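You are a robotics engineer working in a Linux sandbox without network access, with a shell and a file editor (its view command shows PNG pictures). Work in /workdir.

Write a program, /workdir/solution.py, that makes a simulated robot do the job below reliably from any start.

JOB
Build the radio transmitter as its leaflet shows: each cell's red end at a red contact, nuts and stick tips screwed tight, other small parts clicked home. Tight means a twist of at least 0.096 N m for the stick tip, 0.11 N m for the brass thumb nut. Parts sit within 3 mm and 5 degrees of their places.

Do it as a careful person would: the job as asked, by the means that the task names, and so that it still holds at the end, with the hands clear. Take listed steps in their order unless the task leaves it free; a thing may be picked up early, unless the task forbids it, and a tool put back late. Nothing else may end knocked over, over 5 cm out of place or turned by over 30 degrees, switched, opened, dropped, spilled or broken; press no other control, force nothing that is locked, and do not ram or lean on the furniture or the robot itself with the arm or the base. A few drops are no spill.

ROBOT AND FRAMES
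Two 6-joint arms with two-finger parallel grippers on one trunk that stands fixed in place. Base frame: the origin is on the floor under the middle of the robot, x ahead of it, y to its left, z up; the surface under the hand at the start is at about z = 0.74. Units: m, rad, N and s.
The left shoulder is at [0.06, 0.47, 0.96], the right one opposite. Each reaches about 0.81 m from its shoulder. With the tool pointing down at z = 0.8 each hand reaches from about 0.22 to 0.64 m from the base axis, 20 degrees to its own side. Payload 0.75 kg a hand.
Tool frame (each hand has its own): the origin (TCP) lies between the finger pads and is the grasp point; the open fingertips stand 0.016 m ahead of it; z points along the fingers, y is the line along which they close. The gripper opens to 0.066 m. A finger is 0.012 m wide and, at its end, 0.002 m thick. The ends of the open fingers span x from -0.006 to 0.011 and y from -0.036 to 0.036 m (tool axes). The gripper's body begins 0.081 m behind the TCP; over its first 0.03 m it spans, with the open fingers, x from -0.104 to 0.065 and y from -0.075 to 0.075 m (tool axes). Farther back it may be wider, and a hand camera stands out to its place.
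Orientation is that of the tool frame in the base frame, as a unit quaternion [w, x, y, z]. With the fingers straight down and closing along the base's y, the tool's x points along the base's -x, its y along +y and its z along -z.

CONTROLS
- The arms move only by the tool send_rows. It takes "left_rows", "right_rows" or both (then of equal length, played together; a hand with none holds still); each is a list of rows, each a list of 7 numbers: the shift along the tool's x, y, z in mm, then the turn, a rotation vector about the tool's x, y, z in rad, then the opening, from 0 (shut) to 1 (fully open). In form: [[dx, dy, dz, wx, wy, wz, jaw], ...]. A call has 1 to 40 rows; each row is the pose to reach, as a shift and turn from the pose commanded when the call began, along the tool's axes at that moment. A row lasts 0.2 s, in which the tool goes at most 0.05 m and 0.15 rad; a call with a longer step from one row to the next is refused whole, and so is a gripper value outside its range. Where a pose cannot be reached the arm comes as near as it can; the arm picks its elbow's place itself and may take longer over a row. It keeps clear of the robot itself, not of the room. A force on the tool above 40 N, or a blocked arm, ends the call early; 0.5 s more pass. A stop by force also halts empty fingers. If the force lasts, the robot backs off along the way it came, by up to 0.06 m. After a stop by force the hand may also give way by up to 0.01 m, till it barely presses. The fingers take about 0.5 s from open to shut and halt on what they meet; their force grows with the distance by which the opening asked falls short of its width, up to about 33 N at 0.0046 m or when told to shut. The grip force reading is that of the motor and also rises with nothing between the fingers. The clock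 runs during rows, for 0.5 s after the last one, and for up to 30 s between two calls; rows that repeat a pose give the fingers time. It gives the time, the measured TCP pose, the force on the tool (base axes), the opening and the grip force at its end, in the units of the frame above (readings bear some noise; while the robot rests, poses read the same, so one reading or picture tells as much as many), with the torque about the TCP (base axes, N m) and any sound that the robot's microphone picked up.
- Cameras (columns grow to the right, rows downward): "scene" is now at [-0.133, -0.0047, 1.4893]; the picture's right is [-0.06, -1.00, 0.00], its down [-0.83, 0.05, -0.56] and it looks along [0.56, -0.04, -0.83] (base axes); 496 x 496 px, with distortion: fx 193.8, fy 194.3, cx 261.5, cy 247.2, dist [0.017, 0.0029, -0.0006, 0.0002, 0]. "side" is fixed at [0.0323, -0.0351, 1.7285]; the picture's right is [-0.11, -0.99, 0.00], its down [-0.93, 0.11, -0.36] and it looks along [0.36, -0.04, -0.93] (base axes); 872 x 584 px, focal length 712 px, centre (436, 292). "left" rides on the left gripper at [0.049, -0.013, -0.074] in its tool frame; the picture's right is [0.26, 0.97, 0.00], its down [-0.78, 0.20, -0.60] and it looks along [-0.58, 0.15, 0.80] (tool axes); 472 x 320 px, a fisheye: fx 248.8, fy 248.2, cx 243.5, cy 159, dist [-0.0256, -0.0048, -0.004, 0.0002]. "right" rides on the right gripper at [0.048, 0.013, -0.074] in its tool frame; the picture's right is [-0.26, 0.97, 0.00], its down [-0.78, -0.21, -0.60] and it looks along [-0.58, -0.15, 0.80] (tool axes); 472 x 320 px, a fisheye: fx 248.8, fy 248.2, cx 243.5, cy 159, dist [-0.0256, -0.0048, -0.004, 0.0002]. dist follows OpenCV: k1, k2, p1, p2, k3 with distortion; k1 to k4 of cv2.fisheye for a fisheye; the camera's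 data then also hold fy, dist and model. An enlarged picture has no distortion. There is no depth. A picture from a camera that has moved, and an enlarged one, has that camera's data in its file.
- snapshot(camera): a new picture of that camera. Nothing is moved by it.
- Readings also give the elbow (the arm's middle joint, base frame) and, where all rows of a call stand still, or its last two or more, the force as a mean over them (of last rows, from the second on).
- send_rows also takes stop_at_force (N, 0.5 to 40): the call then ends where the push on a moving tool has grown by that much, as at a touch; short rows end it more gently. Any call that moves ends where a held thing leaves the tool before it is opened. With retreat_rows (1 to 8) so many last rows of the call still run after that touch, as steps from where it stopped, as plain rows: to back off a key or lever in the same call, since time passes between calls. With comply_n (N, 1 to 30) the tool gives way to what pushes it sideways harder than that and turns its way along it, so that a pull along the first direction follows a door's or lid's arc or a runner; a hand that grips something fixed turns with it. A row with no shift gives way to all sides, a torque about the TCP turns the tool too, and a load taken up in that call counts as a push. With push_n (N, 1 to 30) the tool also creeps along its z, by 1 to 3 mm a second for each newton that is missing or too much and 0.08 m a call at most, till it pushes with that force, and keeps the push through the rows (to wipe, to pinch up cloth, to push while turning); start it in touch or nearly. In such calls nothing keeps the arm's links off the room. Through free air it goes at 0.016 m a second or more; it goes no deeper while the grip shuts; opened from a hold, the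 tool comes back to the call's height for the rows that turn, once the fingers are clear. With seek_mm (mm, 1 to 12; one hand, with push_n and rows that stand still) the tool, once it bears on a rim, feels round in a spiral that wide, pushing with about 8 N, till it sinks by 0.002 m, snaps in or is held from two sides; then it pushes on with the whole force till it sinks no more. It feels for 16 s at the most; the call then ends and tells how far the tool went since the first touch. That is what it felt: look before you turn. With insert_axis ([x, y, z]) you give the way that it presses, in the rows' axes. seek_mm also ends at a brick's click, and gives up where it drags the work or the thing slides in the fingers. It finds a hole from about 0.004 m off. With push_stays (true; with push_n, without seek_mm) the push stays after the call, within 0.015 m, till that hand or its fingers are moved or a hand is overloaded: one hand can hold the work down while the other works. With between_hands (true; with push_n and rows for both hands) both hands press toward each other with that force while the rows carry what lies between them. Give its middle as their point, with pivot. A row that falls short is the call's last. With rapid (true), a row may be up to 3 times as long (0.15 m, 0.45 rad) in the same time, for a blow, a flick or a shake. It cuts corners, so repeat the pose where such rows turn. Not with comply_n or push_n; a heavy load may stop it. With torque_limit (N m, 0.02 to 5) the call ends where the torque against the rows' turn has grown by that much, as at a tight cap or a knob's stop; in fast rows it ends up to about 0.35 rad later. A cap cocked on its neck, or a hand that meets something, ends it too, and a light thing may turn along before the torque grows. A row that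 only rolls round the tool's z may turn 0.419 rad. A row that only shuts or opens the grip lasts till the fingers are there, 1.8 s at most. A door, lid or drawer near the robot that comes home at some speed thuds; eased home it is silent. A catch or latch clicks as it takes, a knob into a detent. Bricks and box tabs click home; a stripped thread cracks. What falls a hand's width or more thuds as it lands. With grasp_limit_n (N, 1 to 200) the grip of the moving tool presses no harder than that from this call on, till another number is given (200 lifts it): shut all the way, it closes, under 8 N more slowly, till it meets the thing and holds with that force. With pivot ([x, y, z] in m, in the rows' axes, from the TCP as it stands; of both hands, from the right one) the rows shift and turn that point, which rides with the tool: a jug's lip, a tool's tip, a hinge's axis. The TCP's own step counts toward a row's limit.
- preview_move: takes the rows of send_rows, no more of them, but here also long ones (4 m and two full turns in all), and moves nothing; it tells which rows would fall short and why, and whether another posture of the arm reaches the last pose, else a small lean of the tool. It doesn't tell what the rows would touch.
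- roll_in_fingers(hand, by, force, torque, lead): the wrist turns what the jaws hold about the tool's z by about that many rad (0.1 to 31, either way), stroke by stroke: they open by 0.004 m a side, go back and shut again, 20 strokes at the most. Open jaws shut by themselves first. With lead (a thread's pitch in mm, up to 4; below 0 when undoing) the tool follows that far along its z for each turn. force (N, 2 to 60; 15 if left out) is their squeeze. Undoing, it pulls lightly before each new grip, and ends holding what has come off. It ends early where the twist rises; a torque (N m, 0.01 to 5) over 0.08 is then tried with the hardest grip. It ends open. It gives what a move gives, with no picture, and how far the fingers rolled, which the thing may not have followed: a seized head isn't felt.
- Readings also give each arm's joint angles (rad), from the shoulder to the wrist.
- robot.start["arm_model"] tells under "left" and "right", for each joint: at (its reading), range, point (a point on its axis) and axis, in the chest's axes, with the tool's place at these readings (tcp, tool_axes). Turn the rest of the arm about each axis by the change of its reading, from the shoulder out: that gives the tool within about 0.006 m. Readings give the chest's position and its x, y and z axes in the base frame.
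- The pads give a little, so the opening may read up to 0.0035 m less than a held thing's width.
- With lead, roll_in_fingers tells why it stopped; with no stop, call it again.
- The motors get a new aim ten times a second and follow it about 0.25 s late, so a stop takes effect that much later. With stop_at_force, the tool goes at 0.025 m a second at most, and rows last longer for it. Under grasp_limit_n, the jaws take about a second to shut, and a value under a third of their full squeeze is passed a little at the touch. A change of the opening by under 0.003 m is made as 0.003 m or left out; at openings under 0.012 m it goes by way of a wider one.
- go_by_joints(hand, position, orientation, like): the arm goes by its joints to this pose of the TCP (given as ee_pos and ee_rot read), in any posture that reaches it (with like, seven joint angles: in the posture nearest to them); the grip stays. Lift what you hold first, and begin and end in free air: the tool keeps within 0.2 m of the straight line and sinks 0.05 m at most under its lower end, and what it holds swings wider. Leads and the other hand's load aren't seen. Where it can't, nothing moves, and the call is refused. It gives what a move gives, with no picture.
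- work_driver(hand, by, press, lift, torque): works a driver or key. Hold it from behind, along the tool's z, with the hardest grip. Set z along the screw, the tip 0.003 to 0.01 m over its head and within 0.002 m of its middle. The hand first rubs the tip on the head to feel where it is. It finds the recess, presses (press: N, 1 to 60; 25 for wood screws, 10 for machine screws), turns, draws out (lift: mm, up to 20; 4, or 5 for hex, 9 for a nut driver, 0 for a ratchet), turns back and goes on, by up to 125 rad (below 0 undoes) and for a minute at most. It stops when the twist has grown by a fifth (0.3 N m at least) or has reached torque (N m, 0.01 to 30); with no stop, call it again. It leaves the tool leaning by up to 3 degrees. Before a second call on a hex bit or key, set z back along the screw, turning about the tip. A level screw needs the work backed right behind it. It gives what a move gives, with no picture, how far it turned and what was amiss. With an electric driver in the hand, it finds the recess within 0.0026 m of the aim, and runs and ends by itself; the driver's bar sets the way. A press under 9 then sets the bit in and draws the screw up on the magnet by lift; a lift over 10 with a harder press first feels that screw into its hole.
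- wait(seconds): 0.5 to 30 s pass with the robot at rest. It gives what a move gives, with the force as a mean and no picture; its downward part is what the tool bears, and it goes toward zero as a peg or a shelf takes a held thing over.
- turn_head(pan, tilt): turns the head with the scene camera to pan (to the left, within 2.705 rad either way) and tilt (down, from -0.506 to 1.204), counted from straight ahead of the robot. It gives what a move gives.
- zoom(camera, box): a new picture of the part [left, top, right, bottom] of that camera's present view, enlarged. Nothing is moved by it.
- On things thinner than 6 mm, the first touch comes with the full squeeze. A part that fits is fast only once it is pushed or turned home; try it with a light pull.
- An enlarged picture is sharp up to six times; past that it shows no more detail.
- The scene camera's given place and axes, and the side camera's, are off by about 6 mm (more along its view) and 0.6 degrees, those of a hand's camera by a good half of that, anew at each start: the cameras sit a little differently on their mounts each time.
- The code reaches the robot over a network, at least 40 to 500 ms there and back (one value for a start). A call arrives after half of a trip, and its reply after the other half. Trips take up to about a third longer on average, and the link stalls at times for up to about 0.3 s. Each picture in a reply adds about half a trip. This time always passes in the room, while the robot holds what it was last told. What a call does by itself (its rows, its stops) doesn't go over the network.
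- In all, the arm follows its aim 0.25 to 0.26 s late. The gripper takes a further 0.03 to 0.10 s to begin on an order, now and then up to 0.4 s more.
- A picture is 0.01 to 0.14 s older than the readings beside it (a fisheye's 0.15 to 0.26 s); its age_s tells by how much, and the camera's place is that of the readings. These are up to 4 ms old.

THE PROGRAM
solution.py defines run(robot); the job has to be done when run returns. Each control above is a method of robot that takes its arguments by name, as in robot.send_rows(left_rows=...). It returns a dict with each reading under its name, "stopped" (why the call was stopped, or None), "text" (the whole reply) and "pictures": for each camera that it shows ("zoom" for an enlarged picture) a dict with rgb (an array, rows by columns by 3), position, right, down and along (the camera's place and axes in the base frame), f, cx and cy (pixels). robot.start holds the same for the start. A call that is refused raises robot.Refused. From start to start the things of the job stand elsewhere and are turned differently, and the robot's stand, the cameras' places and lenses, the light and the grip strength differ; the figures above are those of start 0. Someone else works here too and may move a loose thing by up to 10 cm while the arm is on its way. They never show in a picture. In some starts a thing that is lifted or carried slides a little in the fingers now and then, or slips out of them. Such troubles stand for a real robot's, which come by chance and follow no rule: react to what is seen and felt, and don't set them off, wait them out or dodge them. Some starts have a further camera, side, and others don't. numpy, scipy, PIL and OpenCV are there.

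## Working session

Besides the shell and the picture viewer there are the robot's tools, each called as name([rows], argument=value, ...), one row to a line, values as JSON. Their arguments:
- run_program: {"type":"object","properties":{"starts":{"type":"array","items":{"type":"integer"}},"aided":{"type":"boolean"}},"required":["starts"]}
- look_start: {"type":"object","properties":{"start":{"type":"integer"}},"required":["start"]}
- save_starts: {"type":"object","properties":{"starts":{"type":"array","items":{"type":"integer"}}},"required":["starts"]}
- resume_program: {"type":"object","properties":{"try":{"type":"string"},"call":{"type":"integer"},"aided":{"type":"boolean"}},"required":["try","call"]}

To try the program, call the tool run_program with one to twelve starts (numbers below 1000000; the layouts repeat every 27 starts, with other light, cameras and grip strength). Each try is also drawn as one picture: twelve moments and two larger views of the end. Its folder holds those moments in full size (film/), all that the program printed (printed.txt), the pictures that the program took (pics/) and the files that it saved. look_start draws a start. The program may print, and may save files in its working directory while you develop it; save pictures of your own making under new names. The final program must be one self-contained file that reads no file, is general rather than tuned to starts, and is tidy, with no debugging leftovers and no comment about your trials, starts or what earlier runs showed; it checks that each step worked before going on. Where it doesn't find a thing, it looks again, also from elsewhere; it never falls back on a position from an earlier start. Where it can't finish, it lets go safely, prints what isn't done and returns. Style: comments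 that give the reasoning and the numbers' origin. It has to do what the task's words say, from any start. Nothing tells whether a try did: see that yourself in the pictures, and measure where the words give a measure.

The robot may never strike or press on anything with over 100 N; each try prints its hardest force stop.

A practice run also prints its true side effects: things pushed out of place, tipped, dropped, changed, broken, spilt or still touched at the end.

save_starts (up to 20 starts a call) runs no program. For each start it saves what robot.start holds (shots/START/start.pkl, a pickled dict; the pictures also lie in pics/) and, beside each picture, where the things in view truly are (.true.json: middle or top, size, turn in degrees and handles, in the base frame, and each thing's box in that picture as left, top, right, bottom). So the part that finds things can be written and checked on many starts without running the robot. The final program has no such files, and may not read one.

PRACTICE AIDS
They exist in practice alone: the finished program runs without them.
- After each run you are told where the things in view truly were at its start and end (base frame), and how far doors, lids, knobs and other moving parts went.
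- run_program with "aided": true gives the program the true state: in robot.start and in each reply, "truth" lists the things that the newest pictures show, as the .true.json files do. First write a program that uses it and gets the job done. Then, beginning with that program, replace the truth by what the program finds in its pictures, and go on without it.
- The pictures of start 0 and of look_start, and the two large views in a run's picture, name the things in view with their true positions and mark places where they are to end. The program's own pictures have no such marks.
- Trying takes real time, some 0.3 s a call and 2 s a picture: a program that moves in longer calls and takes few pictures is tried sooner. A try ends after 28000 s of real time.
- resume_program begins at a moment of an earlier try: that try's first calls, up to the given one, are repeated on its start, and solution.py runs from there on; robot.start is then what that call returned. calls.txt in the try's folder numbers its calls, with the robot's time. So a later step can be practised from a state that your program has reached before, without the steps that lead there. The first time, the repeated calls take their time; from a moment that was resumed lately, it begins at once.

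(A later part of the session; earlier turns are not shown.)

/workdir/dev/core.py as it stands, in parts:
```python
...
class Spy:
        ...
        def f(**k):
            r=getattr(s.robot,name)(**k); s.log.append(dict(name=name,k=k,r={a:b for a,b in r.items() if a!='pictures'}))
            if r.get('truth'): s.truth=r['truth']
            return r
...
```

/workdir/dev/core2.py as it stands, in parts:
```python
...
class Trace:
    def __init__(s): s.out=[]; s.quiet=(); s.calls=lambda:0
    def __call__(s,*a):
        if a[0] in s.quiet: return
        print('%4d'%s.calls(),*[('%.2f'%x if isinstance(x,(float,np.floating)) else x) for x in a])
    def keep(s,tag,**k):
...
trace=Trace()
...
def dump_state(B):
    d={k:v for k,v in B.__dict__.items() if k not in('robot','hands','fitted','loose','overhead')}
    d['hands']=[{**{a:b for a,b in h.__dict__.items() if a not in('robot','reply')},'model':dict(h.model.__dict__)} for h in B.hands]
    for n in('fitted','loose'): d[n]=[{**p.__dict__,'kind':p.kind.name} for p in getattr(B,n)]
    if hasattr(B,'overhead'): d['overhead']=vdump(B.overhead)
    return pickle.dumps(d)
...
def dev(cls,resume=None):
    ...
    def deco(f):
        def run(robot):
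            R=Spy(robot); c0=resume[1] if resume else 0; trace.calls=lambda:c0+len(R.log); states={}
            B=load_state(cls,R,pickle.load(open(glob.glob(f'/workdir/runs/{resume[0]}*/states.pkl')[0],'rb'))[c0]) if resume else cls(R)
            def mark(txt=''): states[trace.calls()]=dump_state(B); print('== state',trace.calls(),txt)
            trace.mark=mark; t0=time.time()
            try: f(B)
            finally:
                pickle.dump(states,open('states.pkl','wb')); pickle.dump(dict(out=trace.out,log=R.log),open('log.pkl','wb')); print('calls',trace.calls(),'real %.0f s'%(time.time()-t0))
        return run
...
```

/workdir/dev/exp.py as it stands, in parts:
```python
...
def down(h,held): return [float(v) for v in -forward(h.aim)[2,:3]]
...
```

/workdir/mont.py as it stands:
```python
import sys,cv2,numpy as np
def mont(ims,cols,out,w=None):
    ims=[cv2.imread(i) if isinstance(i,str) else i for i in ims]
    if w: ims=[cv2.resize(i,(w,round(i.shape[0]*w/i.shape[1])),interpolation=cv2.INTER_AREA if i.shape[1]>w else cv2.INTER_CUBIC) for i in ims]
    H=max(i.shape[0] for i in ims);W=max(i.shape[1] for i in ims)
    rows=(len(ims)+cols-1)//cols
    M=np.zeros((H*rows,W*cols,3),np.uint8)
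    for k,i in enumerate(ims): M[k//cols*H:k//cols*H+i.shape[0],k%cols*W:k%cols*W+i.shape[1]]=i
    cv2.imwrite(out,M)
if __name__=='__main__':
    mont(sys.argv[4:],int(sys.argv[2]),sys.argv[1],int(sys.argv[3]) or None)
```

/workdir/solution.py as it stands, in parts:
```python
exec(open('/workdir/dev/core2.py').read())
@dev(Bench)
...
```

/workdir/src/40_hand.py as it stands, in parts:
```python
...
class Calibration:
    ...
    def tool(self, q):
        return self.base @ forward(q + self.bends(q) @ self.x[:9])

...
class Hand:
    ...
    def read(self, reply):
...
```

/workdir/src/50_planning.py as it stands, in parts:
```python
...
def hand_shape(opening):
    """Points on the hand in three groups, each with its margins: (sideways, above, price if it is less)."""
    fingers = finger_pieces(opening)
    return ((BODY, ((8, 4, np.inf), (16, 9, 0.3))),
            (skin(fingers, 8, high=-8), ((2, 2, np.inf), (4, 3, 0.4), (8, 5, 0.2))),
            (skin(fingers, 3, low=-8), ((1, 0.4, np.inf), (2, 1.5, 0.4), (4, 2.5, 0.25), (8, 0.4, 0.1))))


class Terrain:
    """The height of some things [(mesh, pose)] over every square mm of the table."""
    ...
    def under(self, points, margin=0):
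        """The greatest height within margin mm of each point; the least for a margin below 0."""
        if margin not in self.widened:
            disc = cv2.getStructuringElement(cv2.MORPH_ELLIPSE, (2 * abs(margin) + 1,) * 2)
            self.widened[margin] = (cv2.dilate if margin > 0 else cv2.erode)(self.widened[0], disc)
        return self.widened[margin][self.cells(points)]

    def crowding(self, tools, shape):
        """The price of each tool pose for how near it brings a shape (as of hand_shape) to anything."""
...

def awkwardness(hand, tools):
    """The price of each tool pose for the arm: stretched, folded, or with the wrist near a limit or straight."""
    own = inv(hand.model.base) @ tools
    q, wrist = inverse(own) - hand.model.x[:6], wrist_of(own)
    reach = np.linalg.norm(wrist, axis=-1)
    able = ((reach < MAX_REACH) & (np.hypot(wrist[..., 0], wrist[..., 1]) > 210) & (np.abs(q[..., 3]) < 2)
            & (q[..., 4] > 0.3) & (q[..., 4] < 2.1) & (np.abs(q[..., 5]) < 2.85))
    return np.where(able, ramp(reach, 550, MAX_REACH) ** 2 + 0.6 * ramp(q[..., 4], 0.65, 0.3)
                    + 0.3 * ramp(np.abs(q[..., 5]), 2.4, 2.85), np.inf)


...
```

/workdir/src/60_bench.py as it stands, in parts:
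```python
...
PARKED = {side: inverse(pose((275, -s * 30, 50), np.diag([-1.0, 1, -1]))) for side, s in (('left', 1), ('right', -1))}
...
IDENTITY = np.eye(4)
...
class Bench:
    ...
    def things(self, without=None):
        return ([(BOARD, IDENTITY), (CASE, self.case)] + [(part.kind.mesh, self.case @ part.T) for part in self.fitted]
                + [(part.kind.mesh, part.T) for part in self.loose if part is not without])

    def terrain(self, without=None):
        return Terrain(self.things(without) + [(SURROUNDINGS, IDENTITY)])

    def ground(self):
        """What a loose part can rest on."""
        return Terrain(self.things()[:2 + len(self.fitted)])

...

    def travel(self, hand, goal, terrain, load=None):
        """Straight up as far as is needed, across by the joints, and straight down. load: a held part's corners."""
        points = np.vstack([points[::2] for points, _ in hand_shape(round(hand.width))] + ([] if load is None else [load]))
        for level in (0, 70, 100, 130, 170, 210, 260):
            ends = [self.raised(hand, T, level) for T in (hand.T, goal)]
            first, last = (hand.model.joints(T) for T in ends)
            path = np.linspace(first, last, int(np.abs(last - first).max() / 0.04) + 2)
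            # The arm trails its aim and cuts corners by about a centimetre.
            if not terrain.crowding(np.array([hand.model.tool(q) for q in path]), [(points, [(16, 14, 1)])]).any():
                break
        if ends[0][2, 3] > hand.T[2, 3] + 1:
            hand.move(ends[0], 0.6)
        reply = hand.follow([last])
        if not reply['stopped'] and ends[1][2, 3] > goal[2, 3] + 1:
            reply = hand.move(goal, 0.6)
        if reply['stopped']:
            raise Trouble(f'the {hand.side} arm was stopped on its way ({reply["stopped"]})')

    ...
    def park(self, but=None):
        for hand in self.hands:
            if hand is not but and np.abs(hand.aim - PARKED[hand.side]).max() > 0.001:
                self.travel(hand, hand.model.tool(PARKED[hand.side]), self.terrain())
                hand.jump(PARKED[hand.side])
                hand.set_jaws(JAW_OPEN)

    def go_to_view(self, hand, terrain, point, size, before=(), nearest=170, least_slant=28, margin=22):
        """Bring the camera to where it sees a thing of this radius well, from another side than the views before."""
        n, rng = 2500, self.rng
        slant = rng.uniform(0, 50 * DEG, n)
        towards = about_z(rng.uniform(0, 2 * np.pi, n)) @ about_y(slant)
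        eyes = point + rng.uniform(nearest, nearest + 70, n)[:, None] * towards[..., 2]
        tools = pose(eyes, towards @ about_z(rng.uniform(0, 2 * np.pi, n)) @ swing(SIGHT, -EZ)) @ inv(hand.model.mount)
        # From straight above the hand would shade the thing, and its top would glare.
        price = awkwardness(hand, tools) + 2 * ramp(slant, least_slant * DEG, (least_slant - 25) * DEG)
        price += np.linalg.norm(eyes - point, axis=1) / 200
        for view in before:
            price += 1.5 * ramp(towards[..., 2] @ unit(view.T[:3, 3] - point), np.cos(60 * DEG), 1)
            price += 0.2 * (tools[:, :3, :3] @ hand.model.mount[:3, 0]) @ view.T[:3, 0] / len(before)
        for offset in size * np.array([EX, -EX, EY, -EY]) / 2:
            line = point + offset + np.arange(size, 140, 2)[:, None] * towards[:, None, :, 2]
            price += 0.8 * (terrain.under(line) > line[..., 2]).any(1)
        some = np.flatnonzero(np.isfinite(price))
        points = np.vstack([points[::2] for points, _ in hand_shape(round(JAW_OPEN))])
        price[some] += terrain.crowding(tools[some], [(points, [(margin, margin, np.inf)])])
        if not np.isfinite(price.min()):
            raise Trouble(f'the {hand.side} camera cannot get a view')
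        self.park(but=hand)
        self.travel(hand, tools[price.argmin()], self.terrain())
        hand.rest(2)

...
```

run_program(starts=[1], aided=true)

```text
start 1: the program ran to its end; ended at 534 s after 287 calls; force stops 0; side effects: none; picture: runs/027_start1/film.png
truly, at the start (base frame, m): stick unit middle [0.595, -0.07, 0.776], turned -98.0 degrees; stick unit middle [0.592, -0.288, 0.776], turned -64.0 degrees; transmitter cover middle [0.51, 0.185, 0.773], turned 0.0 degrees; lithium cell middle [0.286, 0.205, 0.757], turned 4.0 degrees; stick tip middle [0.32, -0.17, 0.758], turned -90.0 degrees; trim knob middle [0.594, -0.137, 0.756], turned -74.0 degrees; brass thumb nut middle [0.34, -0.299, 0.754], turned -76.0 degrees; lithium cell middle [0.331, 0.087, 0.757], turned -3.0 degrees; stick tip middle [0.431, -0.189, 0.755], turned 29.0 degrees; trim knob middle [0.571, -0.22, 0.756], turned -157.0 degrees; brass thumb nut middle [0.475, -0.287, 0.754], turned -162.0 degrees; display module middle [0.357, -0.219, 0.757], turned 34.0 degrees; radio module middle [0.513, -0.147, 0.76], turned 124.0 degrees; transmitter aerial middle [0.435, -0.275, 0.794], turned -90.0 degrees; folded club t-shirt middle [0.43, -0.468, 0.771], turned -89.0 degrees; folded club t-shirt middle [0.438, -0.463, 0.75], turned -91.0 degrees
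truly, at the end (base frame, m): stick unit middle [0.595, -0.07, 0.776], turned -98.0 degrees; stick unit middle [0.592, -0.288, 0.776], turned -64.0 degrees; transmitter cover middle [0.51, 0.185, 0.773], turned 0.0 degrees; lithium cell middle [0.286, 0.205, 0.757], turned 4.0 degrees; stick tip middle [0.32, -0.17, 0.758], turned -90.0 degrees; trim knob middle [0.594, -0.137, 0.756], turned -74.0 degrees; brass thumb nut middle [0.34, -0.299, 0.754], turned -76.0 degrees; lithium cell middle [0.331, 0.087, 0.757], turned -3.0 degrees; stick tip middle [0.43, -0.188, 0.754], turned 119.0 degrees; trim knob middle [0.571, -0.22, 0.756], turned -157.0 degrees; brass thumb nut middle [0.475, -0.287, 0.754], turned -162.0 degrees; display module middle [0.357, -0.219, 0.757], turned 34.0 degrees; radio module middle [0.513, -0.147, 0.76], turned 124.0 degrees; transmitter aerial middle [0.442, -0.272, 0.794], turned -91.0 degrees; flux jar middle [0.345, 0.365, 0.765], turned -90.0 degrees; dusting brush middle [0.34, 0.465, 0.783], turned -90.0 degrees
   5 from above 0.76
   8 board 0.86 700
frame err [ 5.63 -9.06  0.  ] -0.29707546777772
  11 overview case 0.83 [ 0.19  0.18 -0.01  0.   -0.    0.  ]
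  11 stock cover [(0.25, [-91.0, 151.0, 65.0]), (0.49, [36.0, 173.0, 91.0]), (0.32, [251.0, -220.0, 32.0])]
  11 stock cell [(0.81, [-202.0, 221.0, 29.0]), (0.6, [-154.0, 104.0, 33.0])]
  11 stock radio module [(0.93, [26.0, -126.0, 14.0])]
  11 stock display [(0.33, [-138.0, -200.0, 19.0])]
  11 stock stick unit [(0.93, [99.0, -270.0, 30.0]), (0.74, [108.0, -53.0, 30.0]), (-0.05, [-47.0, -233.0, 33.0]), (0.0, [-279.0, 311.0, 35.0]), (0.02, [-53.0, 66.0, 34.0])]
  11 stock aerial [(0.42, [-22.0, -269.0, 17.0]), (0.16, [-230.0, 194.0, 34.0]), (0.22, [64.0, -278.0, 36.0]), (0.12, [-231.0, 194.0, 36.0])]
  11 stock trim knob [(0.61, [83.0, -198.0, 10.0]), (0.78, [107.0, -116.0, 8.0]), (0.0, [-132.0, -205.0, 12.0])]
  11 stock thumb nut [(0.98, [-149.0, -278.0, 13.0]), (0.66, [-11.0, -265.0, 9.0]), (-0.05, [10.0, -86.0, 15.0]), (-0.04, [7.0, 83.0, 21.0]), (-0.35, [-207.0, -283.0, 6.0])]
  11 stock stick tip [(0.92, [-167.0, -149.0, 14.0]), (0.99, [-54.0, -169.0, 7.0]), (-0.06, [-57.0, -69.0, 24.0]), (-0.07, [-54.0, 12.0, 23.0])]
  15 calib left 0.74 700 [ -2.49 -21.32  -0.32]
  19 calib left 0.78 700 [-4.49 -2.09 -1.59]
  24 calib left 0.89 700 [ 0.98  2.16 -0.22]
  30 calib left 0.77 700 [-1.25 -0.25 -1.07]
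  35 calib left 0.82 700 [ 1.39 -0.31 -0.12]
  40 calib left 0.85 700 [-0.38  0.02 -1.01]
  45 calib left 0.81 700 [ 0.56 -0.23  0.39]
  50 calib left 0.76 700 [-0.17  0.02 -0.77]
  54 calib left 0.81 700 [-0.39 -0.47  0.36]
  58 calib left 0.77 700 [ 0.05  0.1  -0.11]
  64 calib right 0.47 700 [  2.3  -15.71  -2.08]
  68 calib right 0.77 700 [ 11.91 -11.14   2.  ]
  72 calib right 0.71 700 [ 7.78 -9.35 -0.48]
  75 calib right 0.83 700 [1.11 0.31 0.36]
  79 calib right 0.76 700 [ 0.85  0.2  -0.64]
  82 calib right 0.81 700 [ 0.15 -0.17 -0.64]
  86 calib right 0.87 700 [-0.25  0.82 -0.85]
  90 calib right 0.71 700 [ 0.14 -0.08 -0.8 ]
  95 calib right 0.78 700 [-0.79 -0.35 -0.16]
  99 calib right 0.83 700 [ 0.36 -0.4   1.48]
 103 calib right 0.71 700 [0.11 0.24 0.11]
== state 103 calibrated
calls 287 real 212 s
```

```bash
cd /workdir && python3 - <<'E'
s=open('src/60_bench.py').read()
s=s.replace('''        for offset in size * np.array([EX, -EX, EY, -EY]) / 2:
            line = point + offset + np.arange(size, 140, 2)[:, None] * towards[:, None, :, 2]
            price += 0.8 * (terrain.under(line) > line[..., 2]).any(1)
        some = np.flatnonzero(np.isfinite(price))
        points = np.vstack([points[::2] for points, _ in hand_shape(round(JAW_OPEN))])
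        price[some] += terrain.crowding(tools[some], [(points, [(margin, margin, np.inf)])])
''','''        some = np.flatnonzero(np.isfinite(price))
        for offset in size * np.array([EX, -EX, EY, -EY]) / 2:
            line = point + offset + np.arange(size, 140, 3)[:, None] * towards[some, None, :, 2]
            price[some] += 0.8 * (terrain.under(line) > line[..., 2]).any(1)
        points = np.vstack([points[::4] for points, _ in hand_shape(round(JAW_OPEN))])
        price[some] += terrain.crowding(tools[some], [(points, [(margin, margin, np.inf)])])
''')
s=s.replace('''        self.travel(hand, tools[price.argmin()], self.terrain())
''','''        self.travel(hand, tools[price.argmin()])
''').replace("self.travel(hand, hand.model.tool(PARKED[hand.side]), self.terrain())","self.travel(hand, hand.model.tool(PARKED[hand.side]))")
s=s.replace('''    def travel(self, hand, goal, terrain, load=None):
        """Straight up as far as is needed, across by the joints, and straight down. load: a held part's corners."""
''','''    def travel(self, hand, goal, load=None):
        """Straight up as far as is needed, across by the joints, and straight down. load: a held part's corners."""
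        terrain = self.terrain()
''')
s=s.replace('''        return Terrain(self.things(without) + [(SURROUNDINGS, IDENTITY)])
''','''        return terrain_of(self.things(without) + [(SURROUNDINGS, IDENTITY)])
''').replace("return Terrain(self.things()[:2 + len(self.fitted)])","return terrain_of(self.things()[:2 + len(self.fitted)])")
open('src/60_bench.py','w').write(s)
s=open('src/50_planning.py').read()
s=s.replace('''def awkwardness(hand, tools):''','''def terrain_of(things):
    return remembered_terrain(tuple((mesh, T.tobytes()) for mesh, T in things))


@functools.lru_cache(6)
def remembered_terrain(things):
    return Terrain([(mesh, np.frombuffer(T).reshape(4, 4)) for mesh, T in things])


def awkwardness(hand, tools):''')
open('src/50_planning.py','w').write(s)
s=open('dev/core2.py').read()
s=s.replace("""        print('%4d'%s.calls(),*[('%.2f'%x if isinstance(x,(float,np.floating)) else x) for x in a])""","""        print('%4d'%s.calls(),*[('%.2f'%x if isinstance(x,(float,np.floating)) else x) for x in a],file=s.file,flush=True)""").replace("s.quiet=();","s.quiet=(); s.file=sys.stdout;")
s=s.replace("""            def mark(txt=''): states[trace.calls()]=dump_state(B); print('== state',trace.calls(),txt)""","""            trace.file=open('trace.txt','w')
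            def mark(txt=''): states[trace.calls()]=dump_state(B); trace('== state',txt)""")
s=s.replace("""            try: f(B)
            finally:
""","""            import cProfile,pstats; pr=cProfile.Profile(); pr.enable()
            try: f(B)
            finally:
                pr.disable(); pstats.Stats(pr,stream=open('prof.txt','w')).sort_stats('cumtime').print_stats(45)
""")
open('dev/core2.py','w').write(s)
E
```

```text
(no output)
```

run_program(starts=[81,83,84,93,98,102,106,107], aided=true)

```text
start 81: the program ran to its end; ended at 721 s after 310 calls; force stops 0; side effects: none; picture: runs/028_start81/film.png
truly, at the start (base frame, m): stick unit middle [0.496, -0.273, 0.776], turned -136.0 degrees; stick unit middle [0.566, -0.212, 0.776], turned -177.0 degrees; transmitter cover middle [0.51, 0.185, 0.773], turned 0.0 degrees; lithium cell middle [0.337, 0.114, 0.757], turned -77.0 degrees; stick tip middle [0.349, -0.157, 0.754], turned 111.0 degrees; trim knob middle [0.584, 0.046, 0.756], turned 93.0 degrees; brass thumb nut middle [0.297, -0.303, 0.754], turned -154.0 degrees; lithium cell middle [0.372, 0.259, 0.757], turned 41.0 degrees; stick tip middle [0.32, -0.215, 0.758], turned -90.0 degrees; trim knob middle [0.527, -0.156, 0.756], turned -172.0 degrees; brass thumb nut middle [0.37, -0.265, 0.754], turned -90.0 degrees; display module middle [0.273, -0.13, 0.754], turned 31.0 degrees; radio module middle [0.587, -0.104, 0.76], turned -40.0 degrees; transmitter aerial middle [0.435, -0.275, 0.794], turned -90.0 degrees; folded club t-shirt middle [0.43, -0.468, 0.771], turned -89.0 degrees; grey project board middle [0.455, -0.02, 0.75], turned -90.0 degrees
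truly, at the end (base frame, m): stick unit middle [0.496, -0.273, 0.776], turned -136.0 degrees; stick unit middle [0.566, -0.212, 0.776], turned -177.0 degrees; transmitter cover middle [0.51, 0.185, 0.773], turned 0.0 degrees; lithium cell middle [0.39, 0.087, 0.757], turned -84.0 degrees; stick tip middle [0.349, -0.157, 0.754], turned 111.0 degrees; trim knob middle [0.584, 0.046, 0.756], turned 94.0 degrees; brass thumb nut middle [0.297, -0.303, 0.754], turned -154.0 degrees; lithium cell middle [0.372, 0.259, 0.757], turned 41.0 degrees; stick tip middle [0.32, -0.215, 0.758], turned -90.0 degrees; trim knob middle [0.527, -0.156, 0.756], turned -172.0 degrees; brass thumb nut middle [0.37, -0.265, 0.754], turned -90.0 degrees; display module middle [0.273, -0.13, 0.754], turned 31.0 degrees; radio module middle [0.587, -0.104, 0.76], turned -40.0 degrees; transmitter aerial middle [0.445, -0.269, 0.794], turned -96.0 degrees; flux jar middle [0.345, 0.365, 0.765], turned -90.0 degrees; swab tube middle [0.445, 0.37, 0.778], turned -90.0 degrees
frame err [-1.21  1.65  0.  ] 0.462905573079374
calls 310 real 256 s

start 83: the program ran to its end; ended at 586 s after 285 calls; force stops 1, the hardest at 41 N; side effects: club pile was pushed out of place; picture: runs/028_start83/film.png
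truly, at the start (base frame, m): stick unit middle [0.489, -0.251, 0.776], turned -31.0 degrees; stick unit middle [0.636, -0.289, 0.774], turned 9.0 degrees; transmitter cover middle [0.51, 0.185, 0.773], turned 0.0 degrees; lithium cell middle [0.307, 0.139, 0.757], turned -27.0 degrees; stick tip middle [0.322, -0.14, 0.754], turned 161.0 degrees; trim knob middle [0.36, -0.231, 0.756], turned 113.0 degrees; brass thumb nut middle [0.276, -0.233, 0.748], turned 134.0 degrees; lithium cell middle [0.392, 0.249, 0.757], turned 117.0 degrees; stick tip middle [0.32, -0.215, 0.758], turned -90.0 degrees; trim knob middle [0.363, 0.11, 0.756], turned -80.0 degrees; brass thumb nut middle [0.385, -0.274, 0.754], turned 8.0 degrees; display module middle [0.275, -0.09, 0.749], turned 72.0 degrees; radio module middle [0.523, -0.181, 0.76], turned -85.0 degrees; transmitter aerial middle [0.435, -0.275, 0.794], turned -90.0 degrees; grey project board middle [0.455, -0.02, 0.75], turned -90.0 degrees; transmitter case middle [0.485, -0.02, 0.773], turned -90.0 degrees
truly, at the end (base frame, m): stick unit middle [0.482, -0.16, 0.776], turned -80.0 degrees; stick unit middle [0.638, -0.287, 0.774], turned 7.0 degrees; transmitter cover middle [0.51, 0.187, 0.773], turned 0.0 degrees; lithium cell middle [0.307, 0.141, 0.757], turned -27.0 degrees; stick tip middle [0.322, -0.138, 0.754], turned 161.0 degrees; trim knob middle [0.364, -0.231, 0.756], turned 113.0 degrees; brass thumb nut middle [0.276, -0.233, 0.748], turned 135.0 degrees; lithium cell middle [0.393, 0.251, 0.757], turned 117.0 degrees; stick tip middle [0.32, -0.213, 0.758], turned -90.0 degrees; trim knob middle [0.363, 0.112, 0.756], turned -80.0 degrees; brass thumb nut middle [0.41, -0.215, 0.754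], turned 4.0 degrees; display module middle [0.275, -0.09, 0.749], turned 72.0 degrees; radio module middle [0.529, -0.174, 0.76], turned -101.0 degrees; transmitter aerial middle [0.445, -0.235, 0.761], turned 133.0 degrees; flux jar middle [0.345, 0.365, 0.765], turned -90.0 degrees; swab tube middle [0.445, 0.37, 0.778], turned -90.0 degrees
frame err [-3.32 -3.77  0.  ] 0.2585009137753862
calls 285 real 246 s

start 84: the program crashed; ended at 489 s after 238 calls; force stops 1, the hardest at 47 N; side effects: caddy is still touched; picture: runs/028_start84/film.png
truly, at the start (base frame, m): stick unit middle [0.68, -0.185, 0.776], turned -85.0 degrees; stick unit middle [0.68, -0.267, 0.776], turned -94.0 degrees; transmitter cover middle [0.61, 0.185, 0.773], turned 0.0 degrees; lithium cell middle [0.412, 0.129, 0.757], turned 81.0 degrees; stick tip middle [0.398, -0.124, 0.755], turned -110.0 degrees; trim knob middle [0.399, -0.174, 0.756], turned -180.0 degrees; brass thumb nut middle [0.433, -0.293, 0.754], turned -91.0 degrees; lithium cell middle [0.428, 0.254, 0.757], turned 124.0 degrees; stick tip middle [0.453, -0.195, 0.755], turned 155.0 degrees; trim knob middle [0.631, -0.247, 0.756], turned -15.0 degrees; brass thumb nut middle [0.48, -0.304, 0.754], turned 93.0 degrees; display module middle [0.463, 0.124, 0.757], turned -112.0 degrees; radio module middle [0.543, -0.342, 0.761], turned 175.0 degrees; transmitter aerial middle [0.535, -0.275, 0.794], turned -90.0 degrees; grey project board middle [0.555, -0.02, 0.75], turned -90.0 degrees; transmitter case middle [0.585, -0.02, 0.773], turned -90.0 degrees
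truly, at the end (base frame, m): stick unit middle [0.68, -0.185, 0.776], turned -85.0 degrees; stick unit middle [0.68, -0.267, 0.776], turned -94.0 degrees; transmitter cover middle [0.61, 0.185, 0.773], turned 0.0 degrees; lithium cell middle [0.412, 0.129, 0.757], turned 81.0 degrees; stick tip middle [0.4, -0.125, 0.754], turned -43.0 degrees; trim knob middle [0.399, -0.174, 0.756], turned -180.0 degrees; brass thumb nut middle [0.433, -0.293, 0.754], turned -91.0 degrees; lithium cell middle [0.428, 0.254, 0.757], turned 124.0 degrees; stick tip middle [0.453, -0.193, 0.754], turned 68.0 degrees; trim knob middle [0.631, -0.247, 0.756], turned -15.0 degrees; brass thumb nut middle [0.48, -0.304, 0.754], turned 93.0 degrees; display module middle [0.463, 0.124, 0.757], turned -112.0 degrees; radio module middle [0.543, -0.342, 0.761], turned 175.0 degrees; transmitter aerial middle [0.527, -0.269, 0.794], turned -104.0 degrees; flux jar middle [0.447, 0.369, 0.765], turned -94.0 degrees; swab tube middle [0.553, 0.366, 0.778], turned -89.0 degrees
frame err [17.39 -1.74  0.  ] -0.026358813080577054
calls 238 real 197 s
Traceback (most recent call last):
  File "<string>", line 65, in run
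  File "solution.py", line 10, in run
    B.measure(p,B.hands[int(p.middle[1]<20)]); trace.out[-1].update(truth=B.robot.truth,o=o)
    ~~~~~~~~~^^^^^^^^^^^^^^^^^^^^^^^^^^^^^^^^
  File "/workdir/src/60_bench.py", line 243, in measure
    self.go_to_view(hand, terrain, part.middle, min(kind.radius, 30), [s.view for s in shots], 165 + 0.4 * kind.radius)
    ~~~~~~~~~~~~~~~^^^^^^^^^^^^^^^^^^^^^^^^^^^^^^^^^^^^^^^^^^^^^^^^^^^^^^^^^^^^^^^^^^^^^^^^^^^^^^^^^^^^^^^^^^^^^^^^^^^^
  File "/workdir/src/60_bench.py", line 121, in go_to_view
    self.travel(hand, tools[price.argmin()])
    ~~~~~~~~~~~^^^^^^^^^^^^^^^^^^^^^^^^^^^^^
  File "/workdir/src/60_bench.py", line 81, in travel
    raise Trouble(f'the {hand.side} arm was stopped on its way ({reply["stopped"]})')
<run_path>.Trouble: the left arm was stopped on its way (stopped in row 5 (left hand): the force on the tool passed its limit at 47 N (the readings are from after the stop); the commanded pose is now the measured one)

start 93: the program ran to its end; ended at 583 s after 295 calls; force stops 0; side effects: none; picture: runs/028_start93/film.png
truly, at the start (base frame, m): stick unit middle [0.409, -0.164, 0.776], turned -80.0 degrees; stick unit middle [0.515, -0.278, 0.776], turned -81.0 degrees; transmitter cover middle [0.51, 0.185, 0.773], turned 0.0 degrees; lithium cell middle [0.287, 0.139, 0.757], turned 126.0 degrees; stick tip middle [0.275, -0.086, 0.75], turned 157.0 degrees; trim knob middle [0.302, 0.08, 0.756], turned -10.0 degrees; brass thumb nut middle [0.288, -0.252, 0.754], turned 56.0 degrees; lithium cell middle [0.36, 0.195, 0.757], turned 90.0 degrees; stick tip middle [0.32, -0.215, 0.758], turned -90.0 degrees; trim knob middle [0.521, -0.22, 0.756], turned 93.0 degrees; brass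 thumb nut middle [0.351, -0.302, 0.754], turned -145.0 degrees; display module middle [0.6, 0.075, 0.757], turned 25.0 degrees; radio module middle [0.318, -0.009, 0.76], turned -1.0 degrees; transmitter aerial middle [0.435, -0.275, 0.794], turned -90.0 degrees; grey project board middle [0.455, -0.02, 0.75], turned -90.0 degrees; transmitter case middle [0.485, -0.02, 0.773], turned -90.0 degrees
truly, at the end (base frame, m): stick unit middle [0.409, -0.164, 0.776], turned -80.0 degrees; stick unit middle [0.515, -0.278, 0.776], turned -81.0 degrees; transmitter cover middle [0.51, 0.185, 0.773], turned 0.0 degrees; lithium cell middle [0.287, 0.139, 0.757], turned 126.0 degrees; stick tip middle [0.275, -0.086, 0.75], turned 158.0 degrees; trim knob middle [0.302, 0.08, 0.756], turned -10.0 degrees; brass thumb nut middle [0.288, -0.252, 0.754], turned 56.0 degrees; lithium cell middle [0.36, 0.195, 0.757], turned 90.0 degrees; stick tip middle [0.32, -0.215, 0.758], turned -90.0 degrees; trim knob middle [0.521, -0.22, 0.756], turned 93.0 degrees; brass thumb nut middle [0.351, -0.302, 0.754], turned -145.0 degrees; display module middle [0.6, 0.075, 0.757], turned 25.0 degrees; radio module middle [0.318, -0.009, 0.76], turned -1.0 degrees; transmitter aerial middle [0.427, -0.26, 0.795], turned -104.0 degrees; swab tube middle [0.445, 0.37, 0.778], turned -90.0 degrees; yellow cloth middle [0.694, 0.375, 0.762], its own corners [[0.779, 0.373, 0.752], [0.728, 0.329, 0.741], [0.628, 0.397, 0.741], [0.691, 0.491, 0.741]], 19% lying open
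frame err [-8.24  5.91  0.  ] -0.10951291242272479
calls 295 real 237 s

start 98: the program ran to its end; ended at 645 s after 320 calls; force stops 1, the hardest at 40 N; side effects: none; picture: runs/028_start98/film.png
truly, at the start (base frame, m): stick unit middle [0.551, -0.201, 0.776], turned 123.0 degrees; stick unit middle [0.595, -0.109, 0.776], turned -70.0 degrees; transmitter cover middle [0.51, 0.185, 0.773], turned 0.0 degrees; lithium cell middle [0.266, 0.282, 0.749], turned 28.0 degrees; stick tip middle [0.293, -0.106, 0.754], turned 122.0 degrees; trim knob middle [0.32, 0.036, 0.756], turned -158.0 degrees; brass thumb nut middle [0.294, -0.301, 0.754], turned -141.0 degrees; lithium cell middle [0.347, 0.138, 0.757], turned -5.0 degrees; stick tip middle [0.326, -0.243, 0.754], turned 47.0 degrees; trim knob middle [0.476, -0.167, 0.756], turned 86.0 degrees; brass thumb nut middle [0.396, -0.281, 0.754], turned 59.0 degrees; display module middle [0.507, -0.296, 0.757], turned -43.0 degrees; radio module middle [0.367, -0.154, 0.76], turned -169.0 degrees; transmitter aerial middle [0.435, -0.275, 0.794], turned -90.0 degrees; grey project board middle [0.455, -0.02, 0.75], turned -90.0 degrees; transmitter case middle [0.485, -0.02, 0.773], turned -90.0 degrees
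truly, at the end (base frame, m): stick unit middle [0.551, -0.216, 0.776], turned 116.0 degrees; stick unit middle [0.6, -0.105, 0.776], turned -73.0 degrees; transmitter cover middle [0.51, 0.186, 0.773], turned 0.0 degrees; lithium cell middle [0.266, 0.282, 0.749], turned 28.0 degrees; stick tip middle [0.293, -0.105, 0.754], turned 122.0 degrees; trim knob middle [0.32, 0.036, 0.756], turned -158.0 degrees; brass thumb nut middle [0.294, -0.301, 0.754], turned -141.0 degrees; lithium cell middle [0.347, 0.138, 0.757], turned -5.0 degrees; stick tip middle [0.413, -0.206, 0.755], turned -116.0 degrees; trim knob middle [0.476, -0.166, 0.756], turned 86.0 degrees; brass thumb nut middle [0.396, -0.281, 0.754], turned 60.0 degrees; display module middle [0.509, -0.294, 0.757], turned -59.0 degrees; radio module middle [0.367, -0.153, 0.76], turned -169.0 degrees; transmitter aerial middle [0.436, -0.349, 0.746], turned -86.0 degrees; flux jar middle [0.345, 0.365, 0.765], turned -90.0 degrees; dusting brush middle [0.34, 0.465, 0.783], turned -90.0 degrees
frame err [-1.85 -4.18  0.  ] -0.4013248205521802
calls 320 real 249 s

start 102: the program ran to its end; ended at 566 s after 299 calls; force stops 0; side effects: none; picture: runs/028_start102/film.png
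truly, at the start (base frame, m): stick unit middle [0.568, -0.271, 0.776], turned 116.0 degrees; stick unit middle [0.671, -0.328, 0.776], turned -69.0 degrees; transmitter cover middle [0.56, 0.135, 0.773], turned 0.0 degrees; lithium cell middle [0.331, 0.1, 0.756], turned -179.0 degrees; stick tip middle [0.348, -0.16, 0.755], turned -64.0 degrees; trim knob middle [0.521, -0.347, 0.756], turned -43.0 degrees; brass thumb nut middle [0.308, -0.299, 0.746], turned -134.0 degrees; lithium cell middle [0.392, 0.062, 0.757], turned 178.0 degrees; stick tip middle [0.37, -0.265, 0.758], turned -90.0 degrees; trim knob middle [0.325, -0.212, 0.748], turned 41.0 degrees; brass thumb nut middle [0.453, -0.287, 0.754], turned 47.0 degrees; display module middle [0.363, -0.099, 0.757], turned 75.0 degrees; radio module middle [0.632, -0.098, 0.76], turned 85.0 degrees; transmitter aerial middle [0.485, -0.325, 0.794], turned -90.0 degrees; folded club t-shirt middle [0.48, -0.518, 0.771], turned -89.0 degrees; folded club t-shirt middle [0.488, -0.513, 0.75], turned -91.0 degrees
truly, at the end (base frame, m): stick unit middle [0.568, -0.271, 0.776], turned 116.0 degrees; stick unit middle [0.671, -0.328, 0.776], turned -69.0 degrees; transmitter cover middle [0.56, 0.135, 0.773], turned 0.0 degrees; lithium cell middle [0.331, 0.1, 0.756], turned -179.0 degrees; stick tip middle [0.35, -0.159, 0.754], turned 5.0 degrees; trim knob middle [0.521, -0.347, 0.756], turned -43.0 degrees; brass thumb nut middle [0.308, -0.299, 0.746], turned -134.0 degrees; lithium cell middle [0.392, 0.062, 0.757], turned 178.0 degrees; stick tip middle [0.37, -0.265, 0.758], turned -90.0 degrees; trim knob middle [0.325, -0.212, 0.748], turned 41.0 degrees; brass thumb nut middle [0.453,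 -0.287, 0.754], turned 47.0 degrees; display module middle [0.363, -0.099, 0.757], turned 75.0 degrees; radio module middle [0.632, -0.098, 0.76], turned 85.0 degrees; transmitter aerial middle [0.489, -0.316, 0.794], turned -86.0 degrees; swab tube middle [0.495, 0.32, 0.778], turned -90.0 degrees; cleaning caddy middle [0.48, 0.365, 0.751], turned -90.0 degrees
frame err [7.62 1.08 0.  ] 0.14833819185786834
calls 299 real 227 s

start 106: the program crashed; ended at 329 s after 188 calls; force stops 1, the hardest at 40 N; side effects: club pile was pushed out of place; club pile is still touched; picture: runs/028_start106/film.png
truly, at the start (base frame, m): stick unit middle [0.544, -0.155, 0.776], turned 178.0 degrees; stick unit middle [0.601, -0.249, 0.776], turned 174.0 degrees; transmitter cover middle [0.472, 0.181, 0.773], turned 4.0 degrees; lithium cell middle [0.315, 0.195, 0.757], turned -90.0 degrees; stick tip middle [0.276, -0.174, 0.746], turned -176.0 degrees; trim knob middle [0.287, 0.131, 0.756], turned 13.0 degrees; brass thumb nut middle [0.272, -0.249, 0.75], turned 89.0 degrees; lithium cell middle [0.332, 0.07, 0.757], turned -159.0 degrees; stick tip middle [0.32, -0.215, 0.758], turned -90.0 degrees; trim knob middle [0.498, -0.282, 0.756], turned 133.0 degrees; brass thumb nut middle [0.39, -0.27, 0.754], turned 141.0 degrees; display module middle [0.339, -0.268, 0.757], turned 151.0 degrees; radio module middle [0.599, -0.064, 0.76], turned 161.0 degrees; transmitter aerial middle [0.435, -0.275, 0.794], turned -90.0 degrees; grey project board middle [0.455, -0.02, 0.75], turned -90.0 degrees; transmitter case middle [0.485, -0.02, 0.773], turned -90.0 degrees
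truly, at the end (base frame, m): stick unit middle [0.543, -0.147, 0.776], turned -178.0 degrees; stick unit middle [0.601, -0.249, 0.776], turned 174.0 degrees; transmitter cover middle [0.472, 0.181, 0.773], turned 4.0 degrees; lithium cell middle [0.315, 0.195, 0.757], turned -90.0 degrees; stick tip middle [0.276, -0.174, 0.746], turned -176.0 degrees; trim knob middle [0.287, 0.131, 0.756], turned 13.0 degrees; brass thumb nut middle [0.272, -0.249, 0.75], turned 89.0 degrees; lithium cell middle [0.332, 0.07, 0.757], turned -159.0 degrees; stick tip middle [0.32, -0.215, 0.758], turned -90.0 degrees; trim knob middle [0.498, -0.282, 0.756], turned 133.0 degrees; brass thumb nut middle [0.39, -0.27, 0.754], turned 141.0 degrees; display module middle [0.339, -0.268, 0.757], turned 151.0 degrees; radio module middle [0.599, -0.064, 0.76], turned 161.0 degrees; transmitter aerial middle [0.435, -0.275, 0.794], turned -90.0 degrees; dusting brush middle [0.34, 0.465, 0.783], turned -90.0 degrees; flux jar middle [0.345, 0.365, 0.765], turned -90.0 degrees
frame err [5.98 2.17 0.  ] -0.06685999522438464
calls 188 real 155 s
Traceback (most recent call last):
  File "<string>", line 65, in run
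  File "solution.py", line 10, in run
    B.measure(p,B.hands[int(p.middle[1]<20)]); trace.out[-1].update(truth=B.robot.truth,o=o)
    ~~~~~~~~~^^^^^^^^^^^^^^^^^^^^^^^^^^^^^^^^
  File "/workdir/src/60_bench.py", line 243, in measure
    self.go_to_view(hand, terrain, part.middle, min(kind.radius, 30), [s.view for s in shots], 165 + 0.4 * kind.radius)
    ~~~~~~~~~~~~~~~^^^^^^^^^^^^^^^^^^^^^^^^^^^^^^^^^^^^^^^^^^^^^^^^^^^^^^^^^^^^^^^^^^^^^^^^^^^^^^^^^^^^^^^^^^^^^^^^^^^^
  File "/workdir/src/60_bench.py", line 121, in go_to_view
    self.travel(hand, tools[price.argmin()])
    ~~~~~~~~~~~^^^^^^^^^^^^^^^^^^^^^^^^^^^^^
  File "/workdir/src/60_bench.py", line 81, in travel
    raise Trouble(f'the {hand.side} arm was stopped on its way ({reply["stopped"]})')
<run_path>.Trouble: the right arm was stopped on its way (stopped in row 10 (right hand): the force on the tool passed its limit at 40 N (the readings are from after the stop); the commanded pose is now the measured one)

start 107: the program ran to its end; ended at 594 s after 307 calls; force stops 0; side effects: caddy bottle tipped; caddy brush tipped; caddy tube tipped; radio tip1 on the floor; caddy bottle was pushed out of place; caddy tube was pushed out of place; picture: runs/028_start107/film.png
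truly, at the start (base frame, m): stick unit middle [0.506, -0.258, 0.776], turned 81.0 degrees; stick unit middle [0.636, -0.345, 0.775], turned -73.0 degrees; transmitter cover middle [0.498, 0.136, 0.773], turned 89.0 degrees; lithium cell middle [0.296, 0.02, 0.757], turned -88.0 degrees; stick tip middle [0.278, -0.24, 0.751], turned 154.0 degrees; trim knob middle [0.302, -0.147, 0.756], turned -102.0 degrees; brass thumb nut middle [0.294, -0.295, 0.754], turned 8.0 degrees; lithium cell middle [0.36, 0.145, 0.757], turned 90.0 degrees; stick tip middle [0.32, -0.265, 0.758], turned -90.0 degrees; trim knob middle [0.266, -0.1, 0.748], turned 91.0 degrees; brass thumb nut middle [0.403, -0.322, 0.754], turned -114.0 degrees; display module middle [0.311, -0.202, 0.757], turned 9.0 degrees; radio module middle [0.483, -0.325, 0.76], turned -31.0 degrees; transmitter aerial middle [0.435, -0.325, 0.794], turned -90.0 degrees; grey project board middle [0.455, -0.07, 0.75], turned -90.0 degrees; transmitter case middle [0.485, -0.07, 0.773], turned -90.0 degrees
truly, at the end (base frame, m): stick unit middle [0.472, -0.276, 0.776], turned 78.0 degrees; stick unit middle [0.621, -0.361, 0.768], turned -52.0 degrees; transmitter cover middle [0.489, 0.117, 0.773], turned 85.0 degrees; lithium cell middle [0.281, 0.014, 0.757], turned -92.0 degrees; stick tip middle [0.2, -0.228, 0.006], turned -57.0 degrees; trim knob middle [0.275, -0.153, 0.756], turned -106.0 degrees; brass thumb nut middle [0.257, -0.3, 0.754], turned 4.0 degrees; lithium cell middle [0.352, 0.135, 0.757], turned 86.0 degrees; stick tip middle [0.285, -0.272, 0.758], turned -94.0 degrees; trim knob middle [0.253, -0.101, 0.748], turned 86.0 degrees; brass thumb nut middle [0.364, -0.334, 0.754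], turned -118.0 degrees; display module middle [0.28, -0.209, 0.757], turned 5.0 degrees; radio module middle [0.445, -0.342, 0.76], turned -34.0 degrees; transmitter aerial middle [0.369, -0.359, 0.786], turned -77.0 degrees; alcohol bottle middle [0.464, 0.365, 0.762], turned -166.0 degrees; cleaning caddy middle [0.43, 0.365, 0.751], turned -90.0 degrees
frame err [-17.37   2.54   0.  ] 0.1386278750704847
calls 307 real 234 s
```

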